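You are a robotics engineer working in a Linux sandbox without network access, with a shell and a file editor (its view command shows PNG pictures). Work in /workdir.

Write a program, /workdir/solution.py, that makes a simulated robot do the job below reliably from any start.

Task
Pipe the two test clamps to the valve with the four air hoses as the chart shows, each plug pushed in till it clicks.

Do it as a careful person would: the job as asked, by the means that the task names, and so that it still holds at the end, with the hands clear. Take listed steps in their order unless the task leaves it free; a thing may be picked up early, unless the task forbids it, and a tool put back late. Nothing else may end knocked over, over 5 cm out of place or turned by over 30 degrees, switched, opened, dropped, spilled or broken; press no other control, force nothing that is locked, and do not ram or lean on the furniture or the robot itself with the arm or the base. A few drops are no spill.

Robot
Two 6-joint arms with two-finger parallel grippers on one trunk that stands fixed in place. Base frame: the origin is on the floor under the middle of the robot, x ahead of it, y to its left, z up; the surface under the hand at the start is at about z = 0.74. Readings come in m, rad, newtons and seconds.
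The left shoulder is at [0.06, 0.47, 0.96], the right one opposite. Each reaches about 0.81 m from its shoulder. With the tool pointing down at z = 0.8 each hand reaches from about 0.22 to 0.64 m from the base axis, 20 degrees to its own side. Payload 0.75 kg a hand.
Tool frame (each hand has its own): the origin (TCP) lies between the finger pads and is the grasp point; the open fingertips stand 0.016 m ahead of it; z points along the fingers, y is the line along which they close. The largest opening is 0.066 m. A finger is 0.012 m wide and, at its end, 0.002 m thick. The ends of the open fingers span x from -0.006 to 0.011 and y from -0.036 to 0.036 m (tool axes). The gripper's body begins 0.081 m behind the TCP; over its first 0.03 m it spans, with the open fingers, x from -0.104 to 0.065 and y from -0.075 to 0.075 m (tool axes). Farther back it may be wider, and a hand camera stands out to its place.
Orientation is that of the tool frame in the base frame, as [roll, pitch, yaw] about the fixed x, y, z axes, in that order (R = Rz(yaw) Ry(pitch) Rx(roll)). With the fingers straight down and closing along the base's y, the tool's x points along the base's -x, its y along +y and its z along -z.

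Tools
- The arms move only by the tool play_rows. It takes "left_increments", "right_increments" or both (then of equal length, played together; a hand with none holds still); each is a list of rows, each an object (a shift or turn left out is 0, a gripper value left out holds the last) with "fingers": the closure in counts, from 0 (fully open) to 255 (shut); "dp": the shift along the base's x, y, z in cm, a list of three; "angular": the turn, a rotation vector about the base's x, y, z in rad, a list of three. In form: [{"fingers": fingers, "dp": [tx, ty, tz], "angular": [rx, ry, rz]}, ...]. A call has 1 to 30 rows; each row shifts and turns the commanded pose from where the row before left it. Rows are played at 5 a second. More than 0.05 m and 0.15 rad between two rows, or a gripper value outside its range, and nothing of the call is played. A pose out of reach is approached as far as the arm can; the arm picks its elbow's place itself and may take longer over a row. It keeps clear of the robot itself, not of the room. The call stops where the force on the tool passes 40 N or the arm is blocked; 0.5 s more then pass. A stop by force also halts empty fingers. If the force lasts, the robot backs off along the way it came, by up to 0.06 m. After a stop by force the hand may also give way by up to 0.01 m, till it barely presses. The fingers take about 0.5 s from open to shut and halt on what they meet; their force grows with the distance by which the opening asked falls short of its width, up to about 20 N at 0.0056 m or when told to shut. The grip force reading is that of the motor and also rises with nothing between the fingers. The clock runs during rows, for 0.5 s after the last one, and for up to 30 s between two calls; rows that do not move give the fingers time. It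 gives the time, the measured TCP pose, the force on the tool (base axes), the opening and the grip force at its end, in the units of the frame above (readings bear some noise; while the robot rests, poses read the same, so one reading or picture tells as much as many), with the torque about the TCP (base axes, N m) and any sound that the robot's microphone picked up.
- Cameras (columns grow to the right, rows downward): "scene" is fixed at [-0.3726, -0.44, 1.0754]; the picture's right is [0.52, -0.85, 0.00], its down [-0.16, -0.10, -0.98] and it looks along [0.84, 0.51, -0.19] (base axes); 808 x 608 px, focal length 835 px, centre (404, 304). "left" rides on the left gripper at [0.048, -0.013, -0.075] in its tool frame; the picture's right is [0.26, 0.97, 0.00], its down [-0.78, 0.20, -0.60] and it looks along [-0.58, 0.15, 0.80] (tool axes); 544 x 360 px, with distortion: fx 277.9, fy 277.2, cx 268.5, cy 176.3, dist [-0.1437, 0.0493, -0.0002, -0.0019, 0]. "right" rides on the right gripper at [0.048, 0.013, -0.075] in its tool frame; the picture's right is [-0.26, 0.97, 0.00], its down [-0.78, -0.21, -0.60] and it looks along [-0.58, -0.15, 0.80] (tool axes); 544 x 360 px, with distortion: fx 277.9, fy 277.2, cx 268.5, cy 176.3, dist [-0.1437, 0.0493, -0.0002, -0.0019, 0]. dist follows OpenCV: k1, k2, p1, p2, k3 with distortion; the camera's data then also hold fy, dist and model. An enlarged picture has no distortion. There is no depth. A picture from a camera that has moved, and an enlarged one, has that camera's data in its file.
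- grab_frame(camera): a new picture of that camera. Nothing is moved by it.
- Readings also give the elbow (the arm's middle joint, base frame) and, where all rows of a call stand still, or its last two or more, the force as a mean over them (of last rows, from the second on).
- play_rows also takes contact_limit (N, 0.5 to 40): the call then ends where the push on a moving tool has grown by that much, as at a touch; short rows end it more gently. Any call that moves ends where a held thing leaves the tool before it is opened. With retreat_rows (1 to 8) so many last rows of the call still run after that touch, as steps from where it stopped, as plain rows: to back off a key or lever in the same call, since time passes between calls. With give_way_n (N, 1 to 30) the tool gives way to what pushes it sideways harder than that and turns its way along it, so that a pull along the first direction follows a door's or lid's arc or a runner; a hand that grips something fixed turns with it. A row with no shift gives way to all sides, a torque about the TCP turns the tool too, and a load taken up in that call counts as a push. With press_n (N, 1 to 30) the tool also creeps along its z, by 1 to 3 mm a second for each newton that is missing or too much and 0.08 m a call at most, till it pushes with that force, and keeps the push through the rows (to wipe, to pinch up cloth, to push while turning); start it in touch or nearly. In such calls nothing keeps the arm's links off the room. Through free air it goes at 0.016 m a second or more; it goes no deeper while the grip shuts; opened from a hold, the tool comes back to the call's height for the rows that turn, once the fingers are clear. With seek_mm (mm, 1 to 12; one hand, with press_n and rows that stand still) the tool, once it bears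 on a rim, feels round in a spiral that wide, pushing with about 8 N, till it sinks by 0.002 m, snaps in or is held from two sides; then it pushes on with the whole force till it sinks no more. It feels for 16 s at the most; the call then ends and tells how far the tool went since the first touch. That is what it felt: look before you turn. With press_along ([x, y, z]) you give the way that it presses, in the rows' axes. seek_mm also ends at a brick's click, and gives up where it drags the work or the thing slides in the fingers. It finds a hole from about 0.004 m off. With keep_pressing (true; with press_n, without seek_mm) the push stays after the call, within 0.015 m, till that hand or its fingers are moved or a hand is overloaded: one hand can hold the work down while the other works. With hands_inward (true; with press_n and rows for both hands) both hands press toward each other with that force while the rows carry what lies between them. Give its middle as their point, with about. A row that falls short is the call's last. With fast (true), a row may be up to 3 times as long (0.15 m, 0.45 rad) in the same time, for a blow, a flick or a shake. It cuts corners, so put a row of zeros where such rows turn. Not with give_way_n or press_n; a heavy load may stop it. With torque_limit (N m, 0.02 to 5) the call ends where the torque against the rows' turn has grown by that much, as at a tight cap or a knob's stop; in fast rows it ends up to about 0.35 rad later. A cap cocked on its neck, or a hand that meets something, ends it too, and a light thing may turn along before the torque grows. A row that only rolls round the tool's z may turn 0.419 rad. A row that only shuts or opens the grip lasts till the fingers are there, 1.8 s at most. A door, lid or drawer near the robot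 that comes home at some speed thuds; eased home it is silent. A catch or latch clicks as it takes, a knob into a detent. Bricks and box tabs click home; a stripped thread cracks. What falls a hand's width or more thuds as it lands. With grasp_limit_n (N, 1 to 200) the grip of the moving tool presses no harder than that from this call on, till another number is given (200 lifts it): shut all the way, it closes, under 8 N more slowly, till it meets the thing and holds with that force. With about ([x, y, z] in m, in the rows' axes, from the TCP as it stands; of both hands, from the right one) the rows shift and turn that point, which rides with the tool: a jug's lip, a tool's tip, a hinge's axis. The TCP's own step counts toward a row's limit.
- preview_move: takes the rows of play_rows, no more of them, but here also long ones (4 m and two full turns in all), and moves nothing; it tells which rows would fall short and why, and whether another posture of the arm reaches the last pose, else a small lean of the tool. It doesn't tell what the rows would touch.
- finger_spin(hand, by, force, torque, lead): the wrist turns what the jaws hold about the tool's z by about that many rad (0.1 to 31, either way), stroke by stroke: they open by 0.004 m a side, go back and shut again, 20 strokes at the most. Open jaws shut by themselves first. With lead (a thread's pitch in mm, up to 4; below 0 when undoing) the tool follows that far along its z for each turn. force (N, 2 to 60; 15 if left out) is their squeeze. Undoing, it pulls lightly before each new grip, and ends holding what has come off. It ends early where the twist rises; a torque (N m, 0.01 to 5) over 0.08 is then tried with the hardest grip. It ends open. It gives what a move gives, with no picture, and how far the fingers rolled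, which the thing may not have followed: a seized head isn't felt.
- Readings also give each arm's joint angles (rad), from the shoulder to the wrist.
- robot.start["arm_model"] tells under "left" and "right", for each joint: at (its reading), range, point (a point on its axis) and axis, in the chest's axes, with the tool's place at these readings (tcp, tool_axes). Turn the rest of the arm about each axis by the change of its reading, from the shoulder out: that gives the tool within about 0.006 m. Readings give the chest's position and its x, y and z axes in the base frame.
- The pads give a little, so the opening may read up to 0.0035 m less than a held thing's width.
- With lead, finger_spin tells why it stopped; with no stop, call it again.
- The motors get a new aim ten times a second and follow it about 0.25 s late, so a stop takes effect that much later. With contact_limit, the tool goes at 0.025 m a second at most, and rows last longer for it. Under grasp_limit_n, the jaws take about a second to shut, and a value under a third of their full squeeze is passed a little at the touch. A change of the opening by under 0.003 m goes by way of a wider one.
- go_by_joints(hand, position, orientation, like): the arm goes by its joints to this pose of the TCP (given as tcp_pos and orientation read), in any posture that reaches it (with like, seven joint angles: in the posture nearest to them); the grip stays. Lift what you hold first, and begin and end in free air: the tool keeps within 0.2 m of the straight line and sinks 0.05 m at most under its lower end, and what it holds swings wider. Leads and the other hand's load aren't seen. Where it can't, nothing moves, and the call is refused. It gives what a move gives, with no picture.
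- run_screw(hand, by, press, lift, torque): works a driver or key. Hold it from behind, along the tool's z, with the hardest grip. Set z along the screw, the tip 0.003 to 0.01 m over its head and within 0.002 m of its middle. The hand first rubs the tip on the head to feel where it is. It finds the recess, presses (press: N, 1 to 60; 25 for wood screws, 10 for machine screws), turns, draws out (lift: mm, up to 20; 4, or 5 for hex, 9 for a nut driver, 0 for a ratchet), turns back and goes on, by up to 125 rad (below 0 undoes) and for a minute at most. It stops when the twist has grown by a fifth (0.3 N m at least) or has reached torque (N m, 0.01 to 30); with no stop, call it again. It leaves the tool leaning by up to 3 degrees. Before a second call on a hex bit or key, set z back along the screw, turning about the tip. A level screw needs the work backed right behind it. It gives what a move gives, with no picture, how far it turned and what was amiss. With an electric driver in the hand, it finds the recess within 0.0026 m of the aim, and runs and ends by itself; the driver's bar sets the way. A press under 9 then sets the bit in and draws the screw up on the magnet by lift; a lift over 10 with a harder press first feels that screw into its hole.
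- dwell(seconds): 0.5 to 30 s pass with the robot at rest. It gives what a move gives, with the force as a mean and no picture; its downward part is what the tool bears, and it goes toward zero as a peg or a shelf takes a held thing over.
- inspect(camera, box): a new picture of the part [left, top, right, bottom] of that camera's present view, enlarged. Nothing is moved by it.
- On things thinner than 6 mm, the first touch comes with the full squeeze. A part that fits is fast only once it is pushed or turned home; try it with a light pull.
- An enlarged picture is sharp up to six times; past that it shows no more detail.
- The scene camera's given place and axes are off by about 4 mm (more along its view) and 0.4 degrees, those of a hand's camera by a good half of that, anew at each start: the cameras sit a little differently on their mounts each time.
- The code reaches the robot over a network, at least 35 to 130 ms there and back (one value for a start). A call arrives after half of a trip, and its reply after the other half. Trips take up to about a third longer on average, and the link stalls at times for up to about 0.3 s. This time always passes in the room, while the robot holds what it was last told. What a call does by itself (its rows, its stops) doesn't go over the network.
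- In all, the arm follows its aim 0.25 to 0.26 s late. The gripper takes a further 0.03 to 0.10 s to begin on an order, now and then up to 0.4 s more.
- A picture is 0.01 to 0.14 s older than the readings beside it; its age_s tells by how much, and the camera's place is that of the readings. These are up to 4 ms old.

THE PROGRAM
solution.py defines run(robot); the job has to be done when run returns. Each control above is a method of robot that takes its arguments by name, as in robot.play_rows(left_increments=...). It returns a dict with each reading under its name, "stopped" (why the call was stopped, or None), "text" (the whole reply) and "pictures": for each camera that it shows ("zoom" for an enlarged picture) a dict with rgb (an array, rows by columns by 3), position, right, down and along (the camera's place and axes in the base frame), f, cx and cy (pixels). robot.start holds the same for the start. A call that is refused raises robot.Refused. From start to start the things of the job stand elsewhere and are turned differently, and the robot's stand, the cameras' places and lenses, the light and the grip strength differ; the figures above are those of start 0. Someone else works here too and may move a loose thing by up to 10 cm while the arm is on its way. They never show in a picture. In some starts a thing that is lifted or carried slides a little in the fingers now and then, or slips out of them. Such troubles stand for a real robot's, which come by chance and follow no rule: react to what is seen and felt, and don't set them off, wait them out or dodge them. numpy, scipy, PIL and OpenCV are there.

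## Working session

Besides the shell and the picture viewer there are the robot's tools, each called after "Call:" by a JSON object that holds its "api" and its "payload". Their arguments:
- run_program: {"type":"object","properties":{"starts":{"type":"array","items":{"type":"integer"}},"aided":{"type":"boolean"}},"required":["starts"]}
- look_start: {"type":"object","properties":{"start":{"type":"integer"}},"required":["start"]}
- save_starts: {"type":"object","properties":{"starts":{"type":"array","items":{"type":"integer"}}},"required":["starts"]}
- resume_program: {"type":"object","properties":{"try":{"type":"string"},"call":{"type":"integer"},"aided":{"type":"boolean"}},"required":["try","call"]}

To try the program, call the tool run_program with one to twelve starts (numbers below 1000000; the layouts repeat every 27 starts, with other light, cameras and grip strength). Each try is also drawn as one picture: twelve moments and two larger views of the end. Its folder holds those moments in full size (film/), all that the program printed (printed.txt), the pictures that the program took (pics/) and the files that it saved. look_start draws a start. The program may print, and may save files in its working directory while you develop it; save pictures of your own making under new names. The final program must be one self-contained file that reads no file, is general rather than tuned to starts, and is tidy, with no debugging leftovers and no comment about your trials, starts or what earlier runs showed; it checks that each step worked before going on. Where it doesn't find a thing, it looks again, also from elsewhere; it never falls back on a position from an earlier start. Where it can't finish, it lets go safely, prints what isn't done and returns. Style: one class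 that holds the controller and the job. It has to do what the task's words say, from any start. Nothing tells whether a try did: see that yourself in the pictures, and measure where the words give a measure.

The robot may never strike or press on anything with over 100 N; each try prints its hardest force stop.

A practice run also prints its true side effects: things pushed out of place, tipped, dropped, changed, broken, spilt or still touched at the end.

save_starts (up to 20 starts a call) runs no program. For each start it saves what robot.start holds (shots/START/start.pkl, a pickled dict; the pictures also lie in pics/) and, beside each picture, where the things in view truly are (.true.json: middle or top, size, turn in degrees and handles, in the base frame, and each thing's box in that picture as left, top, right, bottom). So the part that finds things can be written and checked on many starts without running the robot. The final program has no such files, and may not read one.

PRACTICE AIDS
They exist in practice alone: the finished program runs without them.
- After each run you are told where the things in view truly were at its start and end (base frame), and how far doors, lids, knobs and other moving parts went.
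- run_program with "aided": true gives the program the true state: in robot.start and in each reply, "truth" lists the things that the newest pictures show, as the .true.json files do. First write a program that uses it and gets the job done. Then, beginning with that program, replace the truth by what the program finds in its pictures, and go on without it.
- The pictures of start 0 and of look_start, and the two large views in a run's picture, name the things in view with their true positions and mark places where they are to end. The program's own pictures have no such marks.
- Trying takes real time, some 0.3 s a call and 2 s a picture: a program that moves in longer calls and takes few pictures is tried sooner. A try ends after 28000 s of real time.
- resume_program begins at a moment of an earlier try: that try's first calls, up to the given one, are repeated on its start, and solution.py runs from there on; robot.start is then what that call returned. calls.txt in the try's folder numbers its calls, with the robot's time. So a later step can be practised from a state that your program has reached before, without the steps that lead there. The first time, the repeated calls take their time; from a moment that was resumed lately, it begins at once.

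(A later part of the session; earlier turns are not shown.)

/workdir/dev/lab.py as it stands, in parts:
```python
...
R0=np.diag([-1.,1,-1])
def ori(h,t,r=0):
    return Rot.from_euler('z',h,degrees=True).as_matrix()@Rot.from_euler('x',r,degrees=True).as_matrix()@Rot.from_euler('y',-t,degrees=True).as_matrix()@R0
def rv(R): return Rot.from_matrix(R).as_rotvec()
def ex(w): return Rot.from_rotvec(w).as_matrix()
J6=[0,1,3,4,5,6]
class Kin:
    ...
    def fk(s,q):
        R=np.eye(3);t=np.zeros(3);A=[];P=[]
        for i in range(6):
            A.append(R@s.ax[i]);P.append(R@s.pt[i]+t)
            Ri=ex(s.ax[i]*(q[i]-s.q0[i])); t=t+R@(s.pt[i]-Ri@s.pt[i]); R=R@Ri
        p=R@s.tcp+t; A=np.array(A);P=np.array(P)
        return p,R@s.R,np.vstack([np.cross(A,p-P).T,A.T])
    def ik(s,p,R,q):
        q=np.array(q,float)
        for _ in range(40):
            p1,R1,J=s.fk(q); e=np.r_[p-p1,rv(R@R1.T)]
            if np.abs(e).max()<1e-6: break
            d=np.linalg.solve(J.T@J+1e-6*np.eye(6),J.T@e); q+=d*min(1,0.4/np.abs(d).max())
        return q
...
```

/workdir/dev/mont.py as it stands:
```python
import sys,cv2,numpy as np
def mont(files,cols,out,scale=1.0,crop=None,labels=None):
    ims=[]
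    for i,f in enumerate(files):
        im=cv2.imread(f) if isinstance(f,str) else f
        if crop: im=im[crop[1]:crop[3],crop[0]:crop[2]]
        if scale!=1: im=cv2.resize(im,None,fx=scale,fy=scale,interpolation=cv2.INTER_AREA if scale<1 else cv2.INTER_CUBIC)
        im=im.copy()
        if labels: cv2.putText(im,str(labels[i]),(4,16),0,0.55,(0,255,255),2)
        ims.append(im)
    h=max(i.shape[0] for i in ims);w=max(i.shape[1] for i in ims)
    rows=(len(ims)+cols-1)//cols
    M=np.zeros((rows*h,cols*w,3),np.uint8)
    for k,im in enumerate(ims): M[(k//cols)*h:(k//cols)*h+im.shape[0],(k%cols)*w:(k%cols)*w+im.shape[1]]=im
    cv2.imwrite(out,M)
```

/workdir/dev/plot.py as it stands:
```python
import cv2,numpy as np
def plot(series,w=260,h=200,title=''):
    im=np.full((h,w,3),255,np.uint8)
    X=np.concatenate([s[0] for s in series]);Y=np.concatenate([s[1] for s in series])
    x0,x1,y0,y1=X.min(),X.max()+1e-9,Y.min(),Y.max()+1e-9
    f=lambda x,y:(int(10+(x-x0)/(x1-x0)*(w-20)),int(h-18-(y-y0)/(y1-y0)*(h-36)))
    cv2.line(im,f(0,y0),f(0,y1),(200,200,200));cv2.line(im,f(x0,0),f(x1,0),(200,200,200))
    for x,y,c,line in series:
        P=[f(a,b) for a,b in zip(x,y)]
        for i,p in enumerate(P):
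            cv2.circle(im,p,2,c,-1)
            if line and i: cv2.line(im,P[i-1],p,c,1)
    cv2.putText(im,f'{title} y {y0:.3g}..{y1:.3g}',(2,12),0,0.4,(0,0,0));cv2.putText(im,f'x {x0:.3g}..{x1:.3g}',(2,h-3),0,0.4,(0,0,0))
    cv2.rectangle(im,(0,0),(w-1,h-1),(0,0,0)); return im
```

View /workdir/tmp/p1.png

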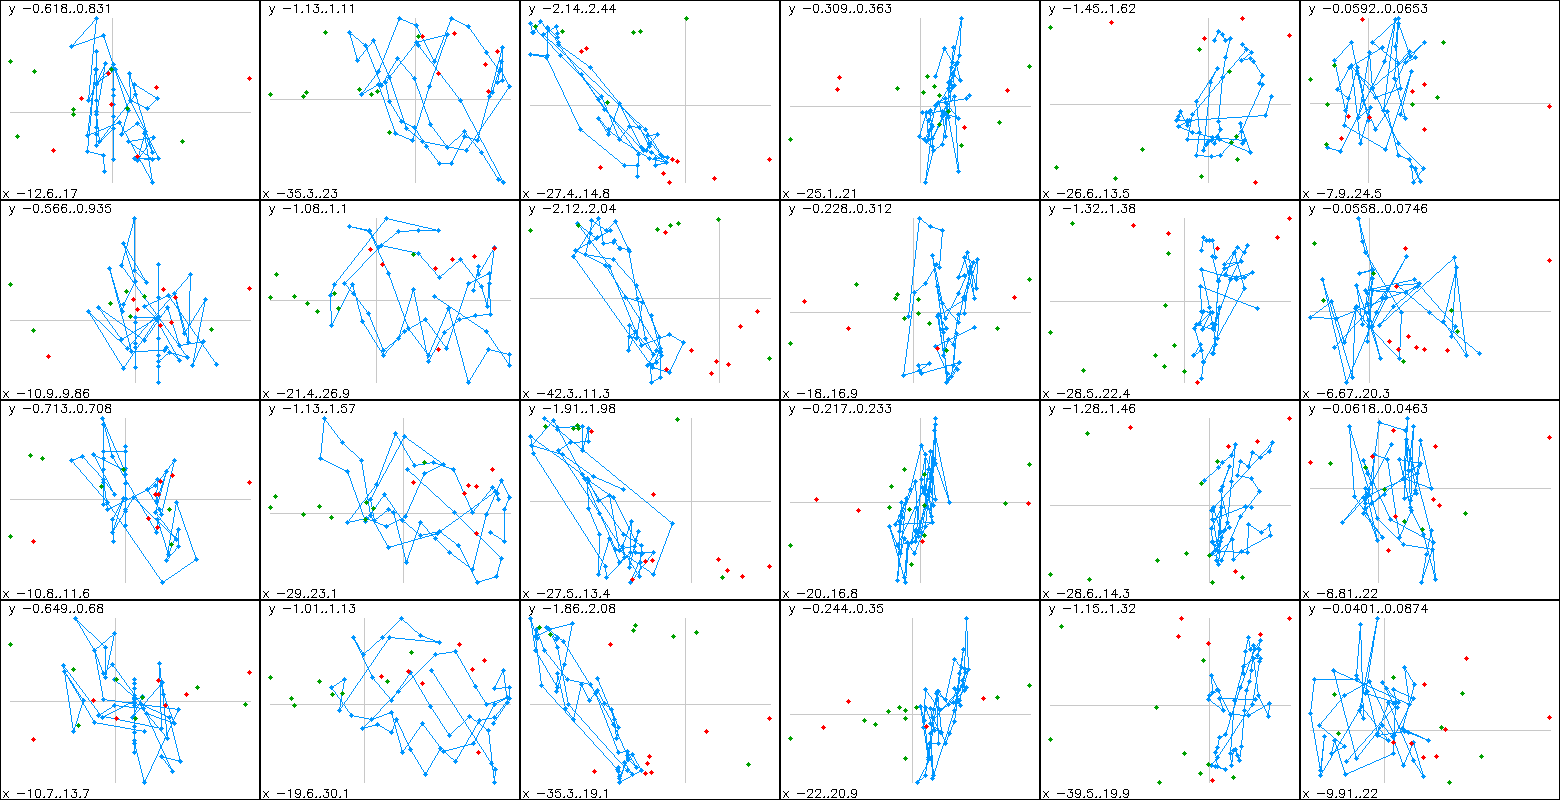

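```bash
cd /workdir; cat > dev/an1.py <<'E'
import sys; sys.path.insert(0,'/workdir/dev')
from lab import *
from plot import plot; from mont import mont; ims=[]
from scipy.optimize import least_squares
np.set_printoptions(precision=2,suppress=True,linewidth=160)
for run in ['005_start0','005_start2','005_start29']:
  log=pickle.load(open(f'runs/{run}/log.pkl','rb'))
  for h in ('left','right'):
    K=Kin(log[0]['arm_model'][h]); D=[d for d in log[1:] if d.get('hand')==h]
    Q=np.array([np.array(d[h+'_joint angles'])[J6] for d in D]); DQ=np.diff(Q,axis=0,prepend=Q[:1])
    Js=[K.fk(q)[2] for q in Q]
    Rs=Rot.from_euler('xyz',log[0][h+'_orientation']).as_matrix()
    err=np.array([np.r_[d['cmd'][h][0]-d[h+'_tcp_pos'],rv(d['cmd'][h][1]@Rot.from_euler('xyz',d[h+'_orientation']).as_matrix().T)] for d in D])
    def Ef(x): return np.array([np.linalg.solve(J,e+np.r_[x[:3],d['cmd'][h][1]@x[3:6]]) for J,e,d in zip(Js,err,D)])
    big=(np.abs(DQ)>0.02)
    def res(x): return ((Ef(x)-np.sign(DQ)*x[6:12]-np.r_[0,x[12],x[13],0,0,0])*big).ravel()*1000
    s=least_squares(res,np.zeros(14),loss='soft_l1'); x=s.x
    print(run,h,'off',x[:6]*1000,'start rot off (tool)',rv(Rs.T@R0)*1000,'lag',x[6:12]*1000,'sag',x[12:]*1000,'rms',np.sqrt((res(x).reshape(-1,6)**2).sum(0)/big.sum(0)))
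    E=Ef(x)*1000; F=np.array([d.get(h+'_mean force',d[h+'_contact_force']) for d in D]); M=np.array([d[h+'_moment'] for d in D])
    T=np.array([J.T@np.r_[f,m*0] for J,f,m in zip(Js,F,M)])
    if run!='005_start29':
      for j in range(6):
        m=DQ[:15,j]>0; ims.append(plot([(E[15:-2,j],T[15:-2,j],(255,150,0),1),(E[:15,j][m],T[:15,j][m],(0,0,255),0),(E[:15,j][~m],T[:15,j][~m],(0,160,0),0)],220,160))
mont(ims,6,"tmp/p1.png")
E
python3 dev/an1.py
```

```text
005_start0 left off [  1.38  -2.07   5.18  14.67 -13.85   2.86] start rot off (tool) [ 6.59 -7.   -0.62] lag [ 1.25 15.82  9.93  2.83  2.06  2.68] sag [ -6.42 -18.17] rms [3.65 6.36 7.03 3.26 5.62 3.3 ]
005_start0 right off [ -1.9   -2.04   7.35 -11.97 -11.6   -3.19] start rot off (tool) [-8.6  -6.99  1.62] lag [ 2.69 14.96  8.03  2.86  4.41  4.6 ] sag [-24.49   0.07] rms [3.34 7.29 6.   2.92 3.9  3.2 ]
005_start2 left off [ -0.33  -0.11   5.53  11.8  -12.11   3.91] start rot off (tool) [ 8.6  -6.99 -1.62] lag [ 4.57 14.51 10.26  2.73  3.23  4.08] sag [-14.15  -7.68] rms [4.9  7.26 6.7  4.93 4.45 6.31]
005_start2 right off [ -0.32  -1.5    7.46 -14.97 -10.96  -2.  ] start rot off (tool) [-8.59 -7.    0.44] lag [ 1.07 14.41  5.76  2.12  2.87  3.92] sag [-15.64  -8.54] rms [3.67 6.86 7.95 3.46 6.66 4.88]
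005_start29 left off [  1.67  -2.45   5.    12.91 -12.2    1.16] start rot off (tool) [ 6.59 -7.   -0.43] lag [ 1.33 13.95  7.83  2.7   4.6   1.1 ] sag [ -5.99 -17.66] rms [2.84 7.28 6.2  2.55 3.95 4.32]
005_start29 right off [ -0.9   -1.08   6.64 -17.2   -8.14   0.23] start rot off (tool) [-8.61 -6.98  3.62] lag [ 1.84 15.05  6.57  3.05  4.3   3.1 ] sag [-17.22  -8.01] rms [2.44 6.7  5.65 2.77 4.31 1.89]
```

```bash
cd /workdir; python3 -c "
import sys,pickle; sys.path.insert(0,'dev')
from mont import mont
log=pickle.load(open('runs/005_start2/log.pkl','rb'))
ims=[d['pictures'][d['cam']]['rgb'][...,::-1] for d in log if 'cam' in d]
mont(ims[:12],3,'tmp/p1.png',1,None,list(range(12)))
print([ (len(d.get('truth',[]))) for d in log if 'cam' in d])
"
```

```text
[12, 12, 12, 12, 12, 12, 12, 12, 12, 12, 12, 12, 12, 12, 12, 12, 12, 12, 12, 12, 12, 12, 12, 12, 12, 12]
```

View /workdir/tmp/p1.png

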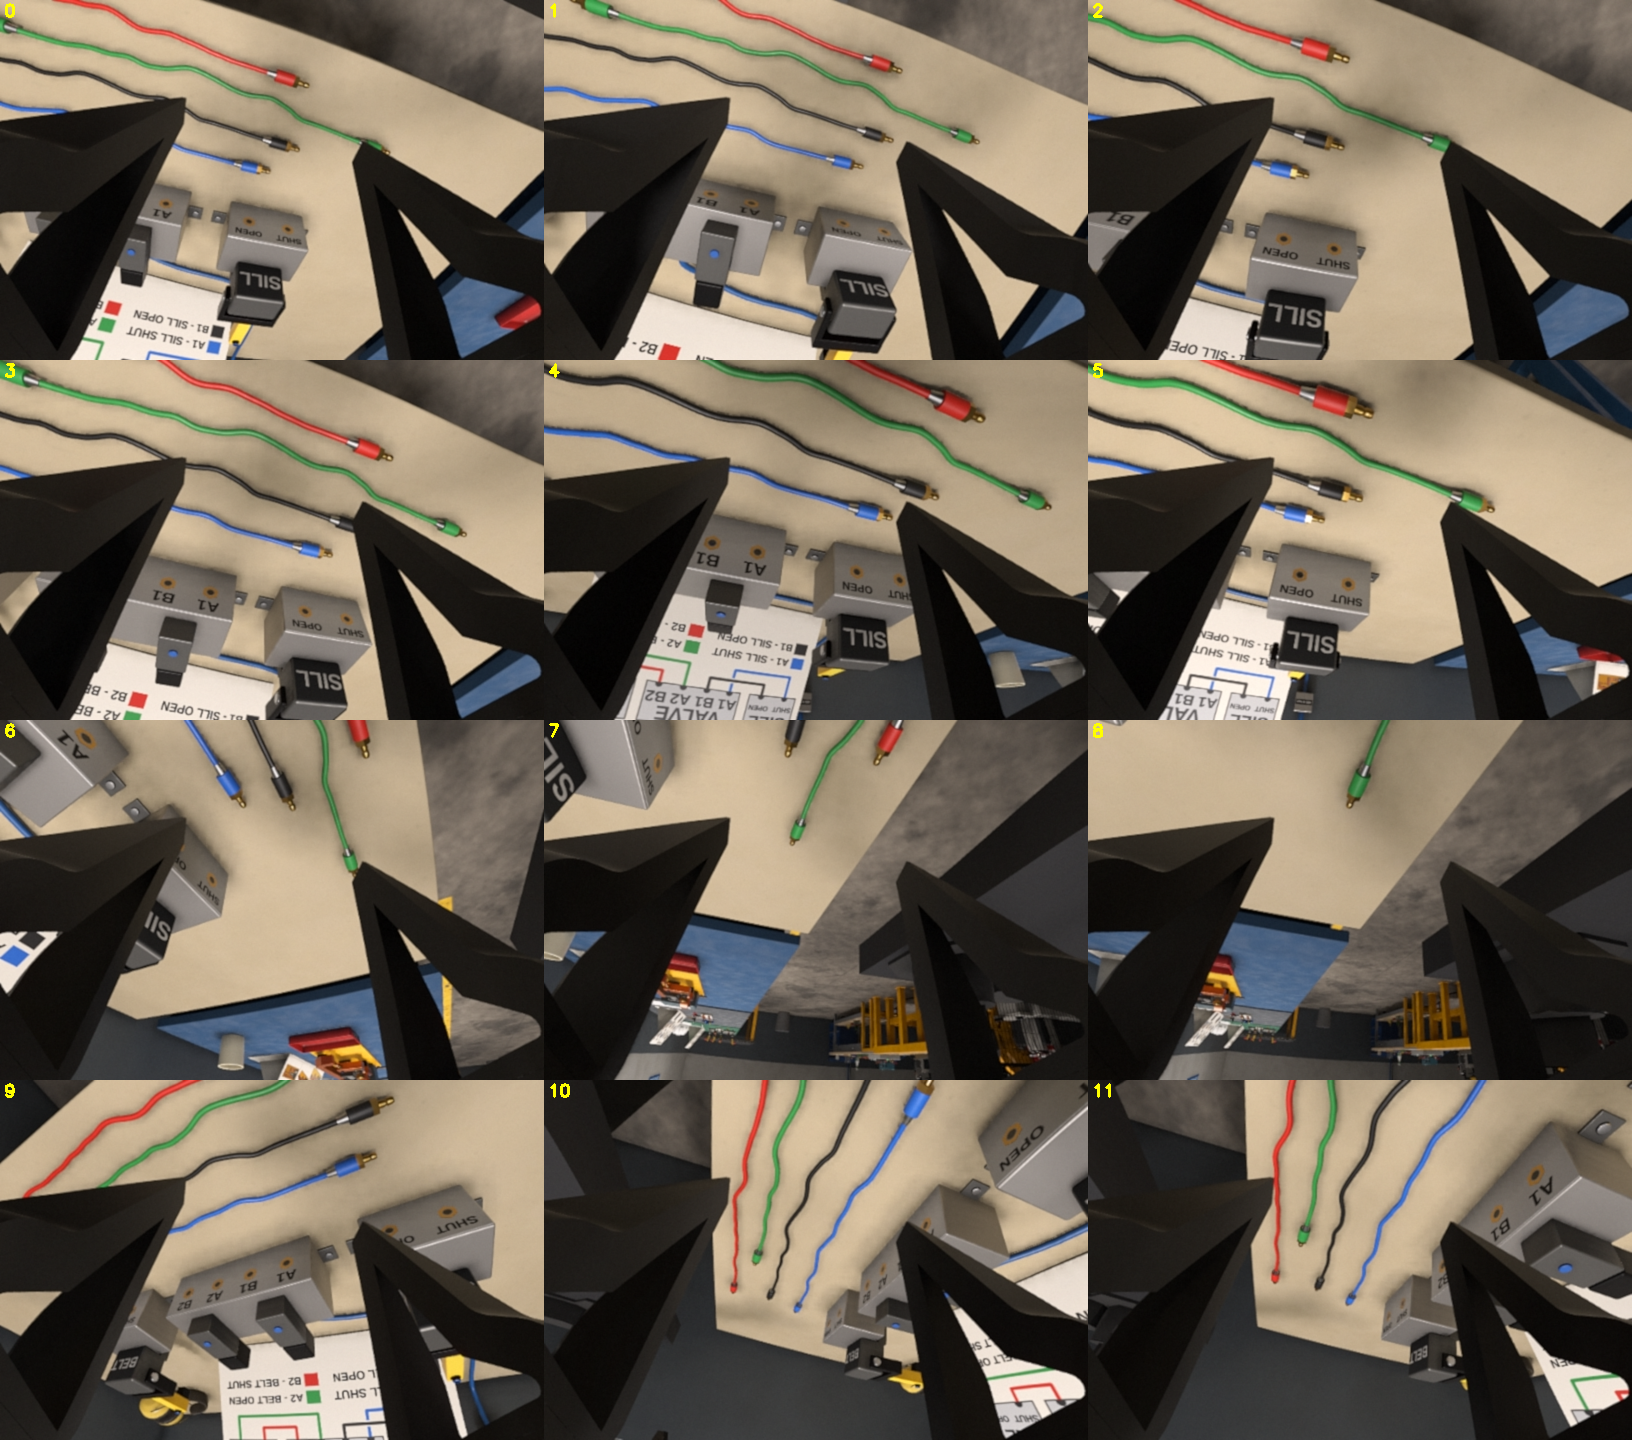

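```bash
cd /workdir; cat > dev/an2.py <<'E'
import sys; sys.path.insert(0,'/workdir/dev')
from lab import *
from scipy.optimize import least_squares
np.set_printoptions(precision=1,suppress=True,linewidth=180)
log=pickle.load(open('runs/005_start2/log.pkl','rb'))
d=[d for d in log if 'cam' in d][0]; print({k:v for k,v in d.items() if k not in('pictures','state','truth','cmd')}); print(d['truth'][:3])
for run in ['005_start0','005_start2','005_start29']:
  log=pickle.load(open(f'runs/{run}/log.pkl','rb'))
  for h in ('left','right'):
    out=[]
    for d in log:
        if d.get('cam')!=h: continue
        p=d['pictures'][h]; Rc=np.c_[p['right'],p['down'],p['along']]; s=d['state']
        Rt=Rot.from_euler('xyz',s[h+'_orientation']).as_matrix()
        out.append(np.r_[Rt.T@(p['position']-s[h+'_tcp_pos'])*1000,np.degrees(rv(Rt.T@Rc))])
    out=np.array(out); print(run,h,'cam in tool',np.round(out.mean(0),2),out.std(0))
E
python3 dev/an2.py
```

```text
{'stopped': None, 'text': 'taken', 'taken': '', 'cam': 'left'}
[{'name': 'blue air hose', 'centre': [0.46, -0.048, 0.743], 'corners': [[0.462, 0.166, 0.747], [0.468, -0.262, 0.747], [0.468, -0.262, 0.747], [0.462, 0.166, 0.747]], 'top_z': 0.747}, {'name': 'blue hose plug', 'centre': [0.462, 0.19, 0.747], 'size': [0.015, 0.015, 0.052], 'yaw': 1.0, 'tilt': 90, 'foot_top_z': [0.74, 0.755]}, {'name': 'blue hose plug', 'centre': [0.468, -0.286, 0.747], 'size': [0.015, 0.015, 0.052], 'yaw': -179.0, 'tilt': 90, 'foot_top_z': [0.74, 0.755]}]
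005_start0 left cam in tool [ 47.4 -13.1 -75.5 -31.1 -24.   72.5] [0.4 0.4 0.2 0.  0.  0. ]
005_start0 right cam in tool [ 47.5  12.7 -74.3 -25.6 -33.4 100.9] [0.4 0.2 0.2 0.  0.  0. ]
005_start2 left cam in tool [ 47.5 -12.3 -75.4 -31.1 -24.   72.5] [0.3 0.3 0.2 0.  0.1 0. ]
005_start2 right cam in tool [ 48.   12.7 -74.5 -25.6 -33.4 100.8] [0.2 0.3 0.1 0.1 0.1 0. ]
005_start29 left cam in tool [ 47.8 -12.2 -75.6 -31.2 -23.9  72.4] [0.4 0.4 0.3 0.1 0.1 0.1]
005_start29 right cam in tool [ 48.   12.6 -74.3 -25.7 -33.3 100.8] [0.2 0.3 0.1 0.1 0.1 0.1]
```

```bash
cd /workdir; cat > dev/an2.py <<'E'
import sys; sys.path.insert(0,'/workdir/dev')
from lab import *
from scipy.optimize import least_squares
from scipy import ndimage as ni
np.set_printoptions(precision=1,suppress=True,linewidth=180)
def Kd(p): return np.array([[p['f'],0,p['cx']],[0,p.get('fy',p['f']),p['cy']],[0,0,1]]),np.array(p.get('dist',np.zeros(5)),float)
def und(p,uv): return cv2.undistortPoints(np.array(uv,float).reshape(-1,1,2),*Kd(p)).reshape(-1,2)
def feats(p):
    im=p['rgb'].astype(np.float32)+8; L=np.log(im); u=L[...,0]-L[...,1]; v=L[...,2]-L[...,1]; g=im.mean(2)
    t=(g>np.percentile(g,50))&(v<-0.08)&(v>-0.45)&(abs(u)<0.3); u=u-np.median(u[t]); v=v-np.median(v[t])
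    H,W=g.shape; yy,xx=np.mgrid[:H,:W]; n=und(p,np.c_[xx.ravel(),yy.ravel()]); Rc=np.c_[p['right'],p['down'],p['along']]
    d=np.c_[n,np.ones(len(n))]@Rc.T; depth=((0.747-p['position'][2])/np.minimum(d[:,2],-1e-3)).reshape(H,W)
    out=[]
    for name,m in (('red',u>0.6),('green',(u<-0.55)&(v<0)),('blue',(u<-0.35)&(v>0.55))):
        r=cv2.distanceTransform(m.astype(np.uint8),cv2.DIST_L2,5)*depth/p['f']
        lab,k=ni.label(r>0.0056)
        for i in range(1,k+1):
            s=lab==i
            if depth[s].mean()<0.45 and r[s].max()<0.011:
                c=np.array([xx[s].mean(),yy[s].mean()])
                if 20<c[0]<W-20 and 20<c[1]<H-10: out.append((name,c))
    m=(v<-0.3)&(u>0.08)&(u<0.5)&(g>35); m=ni.binary_fill_holes(m); lab,k=ni.label(m)
    for i in range(1,k+1):
        s=lab==i
        if not 15<s.sum()<600: continue
        ring=ni.binary_dilation(s,iterations=4)&~ni.binary_dilation(s,iterations=2)
        if ((v[ring]>0.05)&(g[ring]>45)).mean()>0.8: out.append(('port',np.array([xx[s].mean(),yy[s].mean()])))
    return out
for run in sys.argv[1:]:
  log=pickle.load(open(f'runs/{run}/log.pkl','rb'))
  V=[d for d in log if 'cam' in d]; tr=V[0]['truth']; S={}
  for c in ('red','green','blue'):
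    ends=np.array([t for t in tr if t['name']==c+' air hose'][0]['corners'])
    S[c]=[]
    for t in tr:
        if t['name']==c+' hose plug':
            ce=np.array(t['centre'])+[0,0,0.0005]; e=ends[np.argmin(np.linalg.norm(ends-ce,axis=1))]; a=ce-e; a/=np.linalg.norm(a); S[c].append(ce-0.0055*a)
  obs=[];PP=[]
  for k,d in enumerate(V):
    p=d['pictures'][d['cam']]; Rc=np.c_[p['right'],p['down'],p['along']]
    for name,c in feats(p):
        n=und(p,c)[0]; r=Rc@np.r_[n,1]; z=0.778 if name=='port' else 0.747; P=p['position']+r*(z-p['position'][2])/r[2]
        if name=='port': PP.append((k,n,P))
        else:
            j=np.argmin(np.linalg.norm(np.array(S[name])-P,axis=1))
            if np.linalg.norm(S[name][j]-P)<0.08: obs.append((k,n,S[name][j]))
  def pose(k,x):
    d=V[k]; h=d['cam']; p=d['pictures'][h]; Rc=np.c_[p['right'],p['down'],p['along']]; t=np.array(d['state'][h+'_tcp_pos'])
    Rw=ex(x[3:]); return t+x[:3]+Rw@(p['position']-t),Rw@Rc
  Ks={h:Kin(log[0]['arm_model'][h]) for h in ('left','right')}
  Js=[Ks[d['cam']].fk(np.array(d['state'][d['cam']+'_joint angles'])[J6])[2] for d in V]
  def model(k,y): o=0 if V[k]['cam']=='left' else 6; return Js[k]@y[o:o+6]
  def r1(y):
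    r=[]
    for k,n,P in obs:
        c,R=pose(k,model(k,y)); q=R.T@(P-c); r+=list((q[:2]/q[2]-n)*278)
    return np.r_[r,y*5]
  y=least_squares(r1,np.zeros(12),loss='soft_l1').x
  print(run,'joint offsets deg',np.degrees(y),'rms px',np.sqrt(np.mean(r1(y)**2)),len(obs))
  W=[]
  for k,n,P in PP:
    c,R=pose(k,model(k,y)); r=R@np.r_[n,1]; W.append(c+r*(0.778-c[2])/r[2])
  W=np.array(W); cl=[];idx=[]
  for w in W:
    dd=[np.hypot((w-c)[0]*0.5,(w-c)[1]) for c in cl]
    if dd and min(dd)<0.018: idx.append(int(np.argmin(dd)))
    else: idx.append(len(cl)); cl.append(w)
  nV=len(V)
  def r2(z):
    X=z[:6*nV].reshape(-1,6); Q=z[6*nV:].reshape(-1,3); r=[]; po=[pose(k,X[k]) for k in range(nV)]
    for k,n,P in obs+[(k,n,Q[i]) for (k,n,_),i in zip(PP,idx)]:
        c,R=po[k]; q=R.T@(P-c); r+=list((q[:2]/q[2]-n)*278)
    return np.r_[r,((X-X0)*[100,100,100,20,20,20]).ravel(),(Q[:,2]-0.778)*20]
  X0=np.array([model(k,y) for k in range(nV)])
  z=least_squares(r2,np.r_[X0.ravel(),np.ravel(cl)],loss='soft_l1').x; X=z[:6*nV].reshape(-1,6); Q=z[6*nV:].reshape(-1,3)
  print('rms',np.sqrt(np.mean(r2(z)**2)))
  for k in range(nV):
    no=sum(o[0]==k for o in obs); npp=sum(o[0]==k for o in PP)
    if no+npp>=4 and no>=2: print(k,V[k]['cam'],no,npp,'dp',X[k,:3]*1000,'rot',np.degrees(X[k,3:]),' model',X0[k,:3]*1000,np.degrees(X0[k,3:]))
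  for i in np.argsort(-Q[:,1]):
    if idx.count(i)>1: print('port',Q[i]*1000,idx.count(i))
E
python3 dev/an2.py 005_start0 005_start2 005_start29
```

```text
005_start0 joint offsets deg [ 0.8  0.5  0.  -1.5 -1.4 -2.2  0.1  0.3  0.1  0.7 -0.8  2.9] rms px 2.18205894964623 40
rms 0.3575155403332088
port [482.9 204.5 777.5] 2
005_start2 joint offsets deg [-0.8  1.2 -0.8  1.   1.5  1.9  0.6  2.2 -2.8 -2.7  1.9  2.4] rms px 1.6194780163592657 50
rms 0.25383653719479116
1 left 4 0 dp [-0.1  1.7  1.8] rot [0.8 1.9 2. ]  model [ 1.3  4.  -5. ] [1.  2.  2.2]
17 right 2 2 dp [ 8.4  4.9 -2.1] rot [-1.4 -1.9 -0.4]  model [ 7.1  5.7 -1.8] [-1.6 -1.9 -1.1]
005_start29 joint offsets deg [-0.1 -0.   0.2  0.5  0.7  2.3  1.   2.1 -2.1 -3.   1.4  3.1] rms px 1.7680953241110153 33
rms 0.1558355984886814
17 right 2 2 dp [ 3.2 11.1 -3.7] rot [-2.1 -3.  -1.4]  model [ 3.9  5.6 -4. ] [-1.5 -2.  -1. ]
port [529.1 -62.2 778.3] 2
```

```bash
cd /workdir; cat > dev/an3.py <<'E'
import sys; sys.path.insert(0,'/workdir/dev')
from lab import *
from mont import mont
ims=[]
for run,k in [('005_start0',3),('005_start2',3),('005_start29',17)]:
    log=pickle.load(open(f'runs/{run}/log.pkl','rb')); d=[d for d in log if 'cam' in d][k]; p=d['pictures'][d['cam']]
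    im=p['rgb'].astype(np.float32)+8; L=np.log(im); u=L[...,0]-L[...,1]; v=L[...,2]-L[...,1]; g=im.mean(2)
    t=(g>np.percentile(g,50))&(v<-0.08)&(v>-0.45)&(abs(u)<0.3); print(np.median(p['rgb'][t],0))
    u=u-np.median(u[t]); v=v-np.median(v[t])
    ims+= [p['rgb'][...,::-1], cv2.applyColorMap(np.clip(128+u*250,0,255).astype(np.uint8),cv2.COLORMAP_JET), cv2.applyColorMap(np.clip(128+v*250,0,255).astype(np.uint8),cv2.COLORMAP_JET)]
mont(ims,3,'tmp/p1.png')
for i in range(0,40,1):
    d=pickle.load(open(f'shots/{i}/start.pkl','rb')); o=[]
    for c in ('left','right'):
        a=d['pictures'][c]['rgb'][:150,150:400].reshape(-1,3).astype(float); a=a[a.sum(1)>np.percentile(a.sum(1),40)]; o.append(np.median(a,0).astype(int))
    print(*o,end=' | ')
E
python3 dev/an3.py
```

```text
[194. 181. 151.]
[191. 171. 142.]
[193. 192. 171.]
[182 171 146] [178 176 152] | [205 185 152] [178 169 141] | [193 173 144] [180 164 136] | [199 192 161] [179 163 133] | [180 166 144] [162 148 124] | [173 167 151] [167 161 142] | [223 205 175] [182 170 147] | [172 158 126] [172 156 125] | [221 206 165] [250 218 170] | [223 195 156] [216 194 155] | [249 229 185] [216 195 153] | [176 172 149] [166 167 145] | [195 179 154] [193 173 149] | [201 194 169] [175 171 147] | [164 150 122] [160 148 123] | [181 174 153] [174 160 134] | [208 190 158] [231 212 178] | [209 190 159] [192 178 146] | [247 241 215] [152 147 132] | [158 151 132] [169 160 138] | [255 255 255] [199 184 152] | [252 210 162] [202 181 139] | [213 200 179] [178 171 150] | [240 220 184] [183 169 143] | [244 223 182] [222 185 146] | [196 180 150] [198 180 146] | [165 165 143] [200 189 158] | [159 160 141] [147 144 121] | [173 154 127] [155 142 117] | [190 179 154] [210 209 186] | [191 180 153] [189 172 140] | [201 193 164] [199 176 145] |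 [181 166 135] [180 169 143] | [210 200 172] [195 183 155] | [210 206 182] [192 193 171] | [203 194 163] [159 151 126] | [167 160 140] [172 172 151] | [202 194 166] [183 172 146] | [186 176 149] [201 206 181] | [185 168 137] [168 148 117] | 
```

View /workdir/tmp/p1.png

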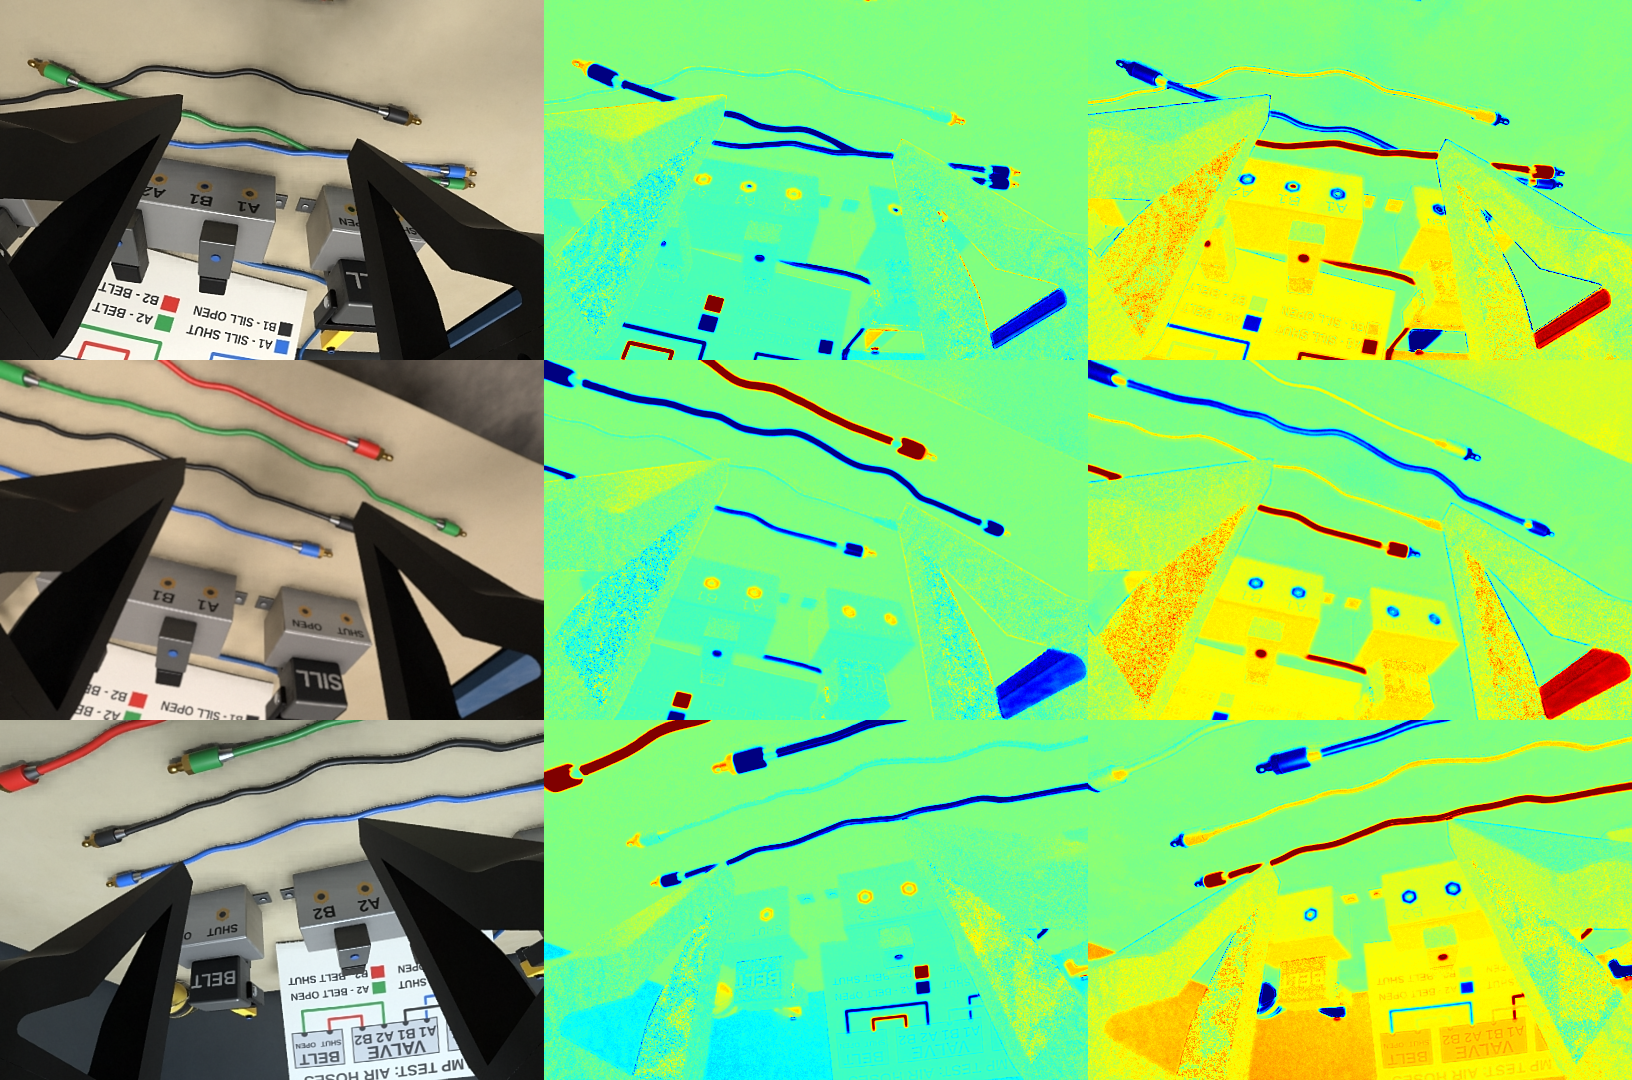

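```bash
cd /workdir; sed -i 's/m=(v<-0.3)&(u>0.08)&(u<0.5)&(g>35)/m=(u-v>0.12)\&(u>0.0)\&(u<0.5)\&(g>30)/; s/if no+npp>=4 and no>=2/if no+npp>=4 and no>=2/' dev/an2.py; python3 dev/an2.py 005_start0 005_start2 005_start29
```

```text
005_start0 joint offsets deg [ 0.8  0.5  0.  -1.5 -1.4 -2.2  0.1  0.3  0.1  0.7 -0.8  2.9] rms px 2.18205894964623 40
rms 0.7893731490475481
0 left 2 3 dp [ 2.6 -5.2 -3.3] rot [ 0.3 -1.9 -3. ]  model [ 2.7 -4.4 -3.5] [ 0.1 -1.7 -3.3]
1 left 3 3 dp [ 2.5 -1.9 -5.6] rot [-0.5 -1.5 -2.6]  model [ 1.8 -5.1 -6. ] [-0.1 -1.6 -2.5]
3 left 3 2 dp [ 2.  -1.3 -2.1] rot [-0.6 -1.5 -3.7]  model [ 1.3 -4.7 -4. ] [ 0.1 -1.7 -3.4]
4 left 2 3 dp [ 0.  -6.6 -1.5] rot [ 0.5 -1.5 -3.9]  model [-0.5 -6.6 -2.2] [ 0.5 -1.3 -4.1]
6 left 2 5 dp [-3.4 -3.1  1.2] rot [-0.3 -2.  -4.3]  model [ 2.4 -5.2 -3.1] [ 0.6 -1.3 -3.6]
7 left 2 7 dp [-2.6 -4.  -0.2] rot [-0.6 -1.7 -3.9]  model [ 2.6 -4.9 -4. ] [ 0.3 -0.8 -3.4]
8 left 2 6 dp [ 14.9 -11.3  -0.3] rot [ 1.2  4.3 -4.4]  model [ 3.6 -4.2 -3.5] [ 0.3 -0.6 -3.8]
11 left 2 2 dp [ 2.2 -2.8 -4.4] rot [ 0.7 -2.3 -3.1]  model [ 1.1 -3.4 -4.8] [ 0.6 -2.4 -3. ]
14 right 3 2 dp [-1.   3.1 -1.2] rot [ 0.4 -0.1 -3.5]  model [-0.1  3.8 -3.6] [-0.   0.2 -2.8]
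16 right 3 4 dp [ 3.1  5.9 -7.4] rot [ 0.3  0.1 -4.3]  model [-1.1  3.2 -3.4] [ 0.7  0.4 -3. ]
18 right 2 4 dp [ 4.7 -0.  -8.7] rot [ 1.5  0.1 -3.8]  model [-1.8  2.2 -3. ] [ 1.6  0.4 -2.8]
19 right 2 2 dp [-0.   0.8 -3.1] rot [ 1.3 -0.8 -3.7]  model [-0.7  3.5 -3.8] [ 1.1 -0.1 -2.8]
22 right 3 6 dp [-7.1 -0.2 -4.8] rot [ 1.8 -0.7 -3.4]  model [-0.3  3.3 -2.8] [ 1.   0.6 -3. ]
port [ 181.6 2270.6  779.8] 2
port [ 800.6 1436.9  768. ] 3
port [ 827.4 1222.3  793.1] 2
port [484.8 264.7 776.3] 8
port [483.9 204.1 776.9] 9
port [483.1  85.4 778.2] 9
port [483.7  35.8 777.2] 8
port [483.9 -15.5 776.1] 5
port [483.5 -64.6 777.4] 6
port [ 485.6 -185.7  773.2] 10
port [ 484.7 -246.2  773.9] 8
005_start2 joint offsets deg [-0.8  1.2 -0.8  1.   1.5  1.9  0.6  2.2 -2.8 -2.7  1.9  2.4] rms px 1.6194780163592657 50
rms 0.3646066101749088
0 left 2 3 dp [-0.3  0.7 -3.1] rot [1.2 1.8 3.3]  model [ 1.   1.9 -4. ] [0.9 1.9 2.8]
1 left 4 4 dp [-2.1  1.2 -0.9] rot [1.2 1.3 2.2]  model [ 1.3  4.  -5. ] [1.  2.  2.2]
2 left 3 2 dp [-1.5  2.7 -4.7] rot [0.6 1.5 3.2]  model [ 0.2  2.2 -3.6] [0.6 2.  3.1]
3 left 3 4 dp [-1.6  3.3 -7. ] rot [1.  0.7 3. ]  model [ 1.3  3.3 -5.5] [1.  1.9 2.9]
4 left 3 6 dp [ 2.3  6.6 -9.9] rot [0.5 0.2 3.7]  model [ 2.6  5.  -6.7] [0.6 1.4 3.5]
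5 left 2 2 dp [ 4.7  4.4 -7.8] rot [1.1 0.8 4.4]  model [ 2.1  4.5 -4.7] [0.6 1.2 3.7]
6 left 2 5 dp [-0.4  1.1 -6.1] rot [0.7 1.  3.8]  model [ 0.7  3.8 -5.9] [0.5 1.7 3.1]
7 left 2 3 dp [ 0.7  1.2 -2. ] rot [0.4 0.6 3.9]  model [ 0.2  3.8 -5.4] [0.7 1.2 3. ]
12 left 3 2 dp [-1.3  1.9 -4.8] rot [0.6 1.4 3.3]  model [ 0.2  2.1 -3.6] [0.6 2.  3.1]
13 right 2 3 dp [ 8.3  3.6 -2.6] rot [-2.9 -1.7 -2. ]  model [ 8.1  2.4 -1. ] [-2.7 -1.2 -1.4]
15 right 3 2 dp [ 3.7  0.9 -9.1] rot [-3.3 -2.8 -0.8]  model [ 8.8  1.8 -1. ] [-2.7 -0.6 -0.7]
17 right 2 5 dp [ 6.5  2.8 -3.5] rot [-0.7 -3.1 -0.6]  model [ 7.1  5.7 -1.8] [-1.6 -1.9 -1.1]
18 right 3 3 dp [ 9.3  3.4 -3.7] rot [-0.8 -2.4 -0.2]  model [9.4 7.  0.9] [-1.6 -1.5 -0.6]
19 right 2 2 dp [ 6.7  1.  -0.1] rot [-2.1 -1.6 -2.3]  model [ 7.5  1.8 -2.1] [-2.5 -1.4 -1.6]
25 right 3 2 dp [ 4.3  1.4 -7.8] rot [-3.2 -2.5 -0.8]  model [ 8.8  1.8 -1. ] [-2.7 -0.7 -0.7]
port [533.5 264.5 778.3] 10
port [534.8 205.1 777.3] 10
port [533.7  84.5 778.3] 10
port [533.4  34.6 778.2] 7
port [533.6 -14.5 777.9] 6
port [533.8 -64.1 777.7] 8
port [ 535.3 -184.4  775.9] 9
port [1186.6 -243.8  778. ] 2
port [ 534.4 -244.3  776.6] 9
005_start29 joint offsets deg [-0.1 -0.   0.2  0.5  0.7  2.3  1.   2.1 -2.1 -3.   1.4  3.1] rms px 1.7680953241110153 33
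rms 0.33136318025534195
1 left 3 2 dp [-3.1  1.4  7.2] rot [0.3 1.  1.8]  model [-2.8  1.3  0. ] [0.8 1.  2.1]
3 left 2 4 dp [-2.9  1.6 -3.5] rot [0.7 0.4 2.7]  model [-2.9  2.  -0.9] [0.4 0.9 2.5]
4 left 3 3 dp [ 1.3  3.2 -4.9] rot [0.4 0.6 3.7]  model [-2.1  3.1 -1.5] [-0.2  0.6  2.7]
16 right 2 4 dp [ 4.5  4.8 -3.3] rot [-2.8 -1.8 -1.8]  model [ 3.7  2.3 -6.8] [-2.8 -1.5 -1.3]
17 right 2 3 dp [ 4.3  9.8 -6.6] rot [-2.  -3.3 -1.7]  model [ 3.9  5.6 -4. ] [-1.5 -2.  -1. ]
18 right 2 2 dp [ 6.5 -1.8 -6.7] rot [ 0.4 -2.8  0.4]  model [ 6.1  6.4 -1.4] [-1.5 -1.6 -0.5]
19 right 2 2 dp [5.3 2.6 2. ] rot [-1.6 -1.5 -2.1]  model [ 5.1  2.6 -4.4] [-2.6 -1.6 -1.6]
25 right 2 2 dp [ 0.3  0.2 -8.3] rot [-3.2 -2.8 -0.7]  model [ 6.1  1.6 -3.6] [-3.  -0.8 -0.8]
port [535.2 265.2 776.2] 3
port [535.9 204.9 775.2] 10
port [535.7  84.4 775. ] 8
port [535.3  34.  775.1] 6
port [535.6 -15.1 774. ] 7
port [535.9 -64.3 773.6] 8
port [ 536.5 -185.7  772.7] 10
port [ 534.6 -244.8  774.3] 10
```

```bash
cd /workdir; cat > dev/an4.py <<'E'
import sys; sys.argv=sys.argv[:1]; exec(open('/workdir/dev/an2.py').read())
import json
OFF=np.array([.255,.195,.075,.025,-.025,-.075,-.195,-.255])
for i in range(27):
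    d=pickle.load(open(f'shots/{i}/start.pkl','rb')); o=[]
    for c in ('scene','left','right'):
        p=d['pictures'][c]; Rc=np.c_[p['right'],p['down'],p['along']]; W=[]
        for name,uv in feats(p):
            if name!='port': continue
            r=Rc@np.r_[und(p,uv)[0],1]; P=p['position']+r*(0.777-p['position'][2])/r[2]
            if 0.38<P[0]<0.7 and abs(P[1])<0.45: W.append(P[:2])
        W=np.array(sorted(W,key=lambda a:-a[1])); o.append(c[0]+':'+' '.join(f'{a[0]*100:.0f},{a[1]*100:.0f}' for a in W))
    print(i,' | '.join(o))
E
python3 dev/an4.py 2>&1 | cut -c1-170
cat > dev/an5.py <<'E'
import sys; sys.path.insert(0,'/workdir/dev')
from lab import *
d=pickle.load(open('shots/0/start.pkl','rb')); K=Kin(d['arm_model']['left'])
def ok(p,R):
    q=K.ik(np.array(p),R,K.q0); p1,R1,_=K.fk(q); return np.linalg.norm(p1-p)<1e-3 and (q>K.rng[:,0]+.03).all() and (q<K.rng[:,1]-.03).all() and q[2]>0.35,q
for name,z,h,t,r in [('insert',0.787,0,20,0),('insert',0.787,0,30,0),('insert',0.787,0,20,-20),('insert',0.787,0,20,-35),('pick tip-right',0.76,-90,20,0),('pick tip-left',0.76,90,20,0)]:
    print(name,h,t,r,end=': ')
    for x in (0.25,0.3,0.35,0.4,0.45,0.5,0.55,0.6):
        ys=[y for y in np.arange(-0.3,0.55,0.02) if ok([x,y,z],ori(h,t,r))[0]]
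        print(f'x{x}:[{min(ys):.2f},{max(ys):.2f}]' if ys else '-',end=' ')
    print()
E
python3 dev/an5.py
```

```text
0 s:48,28 48,22 48,10 49,5 49,0 49,-5 49,-17 49,-23 | l:47,27 47,21 | r:49,-18 49,-24
1 s:52,31 52,25 52,13 52,8 53,3 53,-1 53,-13 53,-19 | l:48,31 49,25 49,14 50,9 50,4 | r:51,2 51,-2 52,-14 52,-20
2 s:54,26 54,20 54,8 54,3 54,-2 54,-7 54,-19 54,-25 | l:56,25 55,19 55,7 | r:52,-4 52,-16 52,-22
3 s:53,25 53,7 53,2 53,-3 53,-8 | l:54,8 | r:53,-25
4 s:48,20 48,8 48,3 48,-2 48,-7 48,-19 | l:47,19 48,2 48,-4 48,-9 | r:48,-8 47,-20 47,-26
5 s:43,22 43,4 43,-1 43,-6 43,-11 43,-23 43,-29 | l:45,24 44,-4 44,-9 | r:43,1 44,-14 44,-32
6 s:54,30 54,24 54,12 54,7 54,-3 54,-15 54,-22 | l:57,33 56,27 55,14 | r:52,-1 52,-13 51,-19
7 s:55,31 55,25 55,12 55,7 55,3 56,-4 55,-16 56,-22 | l:53,25 53,13 | r:54,-2 54,-14 53,-20
8 s:49,25 49,19 49,7 49,2 49,-3 | l:49,26 48,8 | r:49,-8
9 s:54,31 54,25 54,13 54,8 54,2 54,-3 54,-15 54,-21 | l:54,30 55,24 55,11 55,6 | r:53,2 53,-3 54,-15 54,-21
10 s:50,28 50,22 49,10 49,5 49,-0 49,-6 49,-18 49,-24 | l:48,26 48,20 47,8 47,3 46,-24 | r:48,27 48,-6 48,-18 48,-24
11 s:53,22 53,16 53,4 53,-1 53,-6 53,-11 | l:52,21 52,15 53,3 | r:52,-6 52,-11 53,-23 53,-29
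12 s:43,13 43,3 43,-20 | l:44,14 44,9 45,-18 | r:44,13 43,-2 42,-14
13 s:44,26 44,19 | l:45,24 44,11 44,2 42,-19 | r:43,-5 43,-17 43,-23
14 s:48,26 49,20 49,7 49,2 49,-3 49,-8 49,-20 49,-26 | l:48,25 48,19 48,7 48,2 | r:49,-6 50,-19 50,-25
15 s:44,31 44,25 44,13 44,3 44,-14 44,-21 | l:42,30 42,24 43,7 | r:41,-1 41,-12 41,-18
16 s:48,26 48,20 48,8 48,3 48,-2 48,-7 49,-19 49,-25 | l:48,26 48,20 49,8 | r:46,20 47,-6 48,-18 48,-24
17 s:53,25 53,19 53,7 53,2 53,-3 53,-8 53,-20 | l:52,28 53,10 53,5 53,0 | r:53,-3 54,-8 54,-20 54,-26
18 s:49,30 49,24 49,12 49,1 49,-4 | l:49,33 49,26 48,9 48,5 48,-0 | r:48,-1 48,-13 48,-19
19 s:54,27 54,21 54,8 | l:57,27 57,21 55,8 | r:52,-6 52,-18 52,-24
20 s:54,25 54,19 54,7 54,-4 | l:47,27 | r:51,-3 51,-8 50,-20 49,-26
21 s: | l:42,22 43,10 42,-15 | r:43,8 43,-7 43,-19
22 s:44,31 44,25 44,13 44,8 44,3 43,-2 43,-14 43,-20 | l:42,26 42,14 42,9 42,4 42,-1 43,-13 42,-19 | r:44,24 43,-2 43,-14 43,-20
23 s: | l:47,25 47,19 48,1 48,-4 | r:47,-6 48,-18 48,-24
24 s:54,31 54,25 54,13 | l:50,27 50,22 53,-7 | r:54,-2 54,-14
25 s:44,23 44,-1 44,-6 44,-11 44,-29 | l:43,-8 | r:
26 s:48,22 48,16 48,4 48,-1 48,-6 48,-11 48,-23 48,-29 | l:49,17 48,5 48,-0 47,-20 | r:47,12 48,1 50,-25 51,-31
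insert 0 20 0: x0.25:[-0.10,0.54] x0.3:[-0.10,0.54] x0.35:[-0.08,0.54] x0.4:[-0.06,0.54] x0.45:[-0.02,0.54] x0.5:[0.02,0.54] x0.55:[0.06,0.54] x0.6:[0.12,0.54] 
insert 0 30 0: x0.25:[-0.10,0.54] x0.3:[-0.10,0.54] x0.35:[-0.08,0.54] x0.4:[-0.06,0.54] x0.45:[-0.04,0.54] x0.5:[0.00,0.54] x0.55:[0.04,0.54] x0.6:[0.08,0.54] 
insert 0 20 -20: x0.25:[-0.16,0.54] x0.3:[-0.16,0.54] x0.35:[-0.14,0.54] x0.4:[-0.12,0.54] x0.45:[-0.08,0.54] x0.5:[-0.06,0.54] x0.55:[0.00,0.54] x0.6:[0.06,0.54] 
insert 0 20 -35: x0.25:[-0.20,0.54] x0.3:[-0.20,0.54] x0.35:[-0.18,0.54] x0.4:[-0.16,0.54] x0.45:[-0.12,0.54] x0.5:[-0.08,0.54] x0.55:[-0.04,0.54] x0.6:[0.02,0.54] 
pick tip-right -90 20 0: x0.25:[-0.14,0.54] x0.3:[-0.14,0.54] x0.35:[-0.10,0.54] x0.4:[-0.08,0.54] x0.45:[-0.04,0.54] x0.5:[0.02,0.54] x0.55:[0.08,0.54] x0.6:[0.16,0.54] 
pick tip-left 90 20 0: x0.25:[-0.02,0.54] x0.3:[0.00,0.54] x0.35:[0.04,0.54] x0.4:[0.06,0.54] x0.45:[0.10,0.54] x0.5:[0.16,0.54] x0.55:[0.22,0.54] x0.6:[0.30,0.54] 
```

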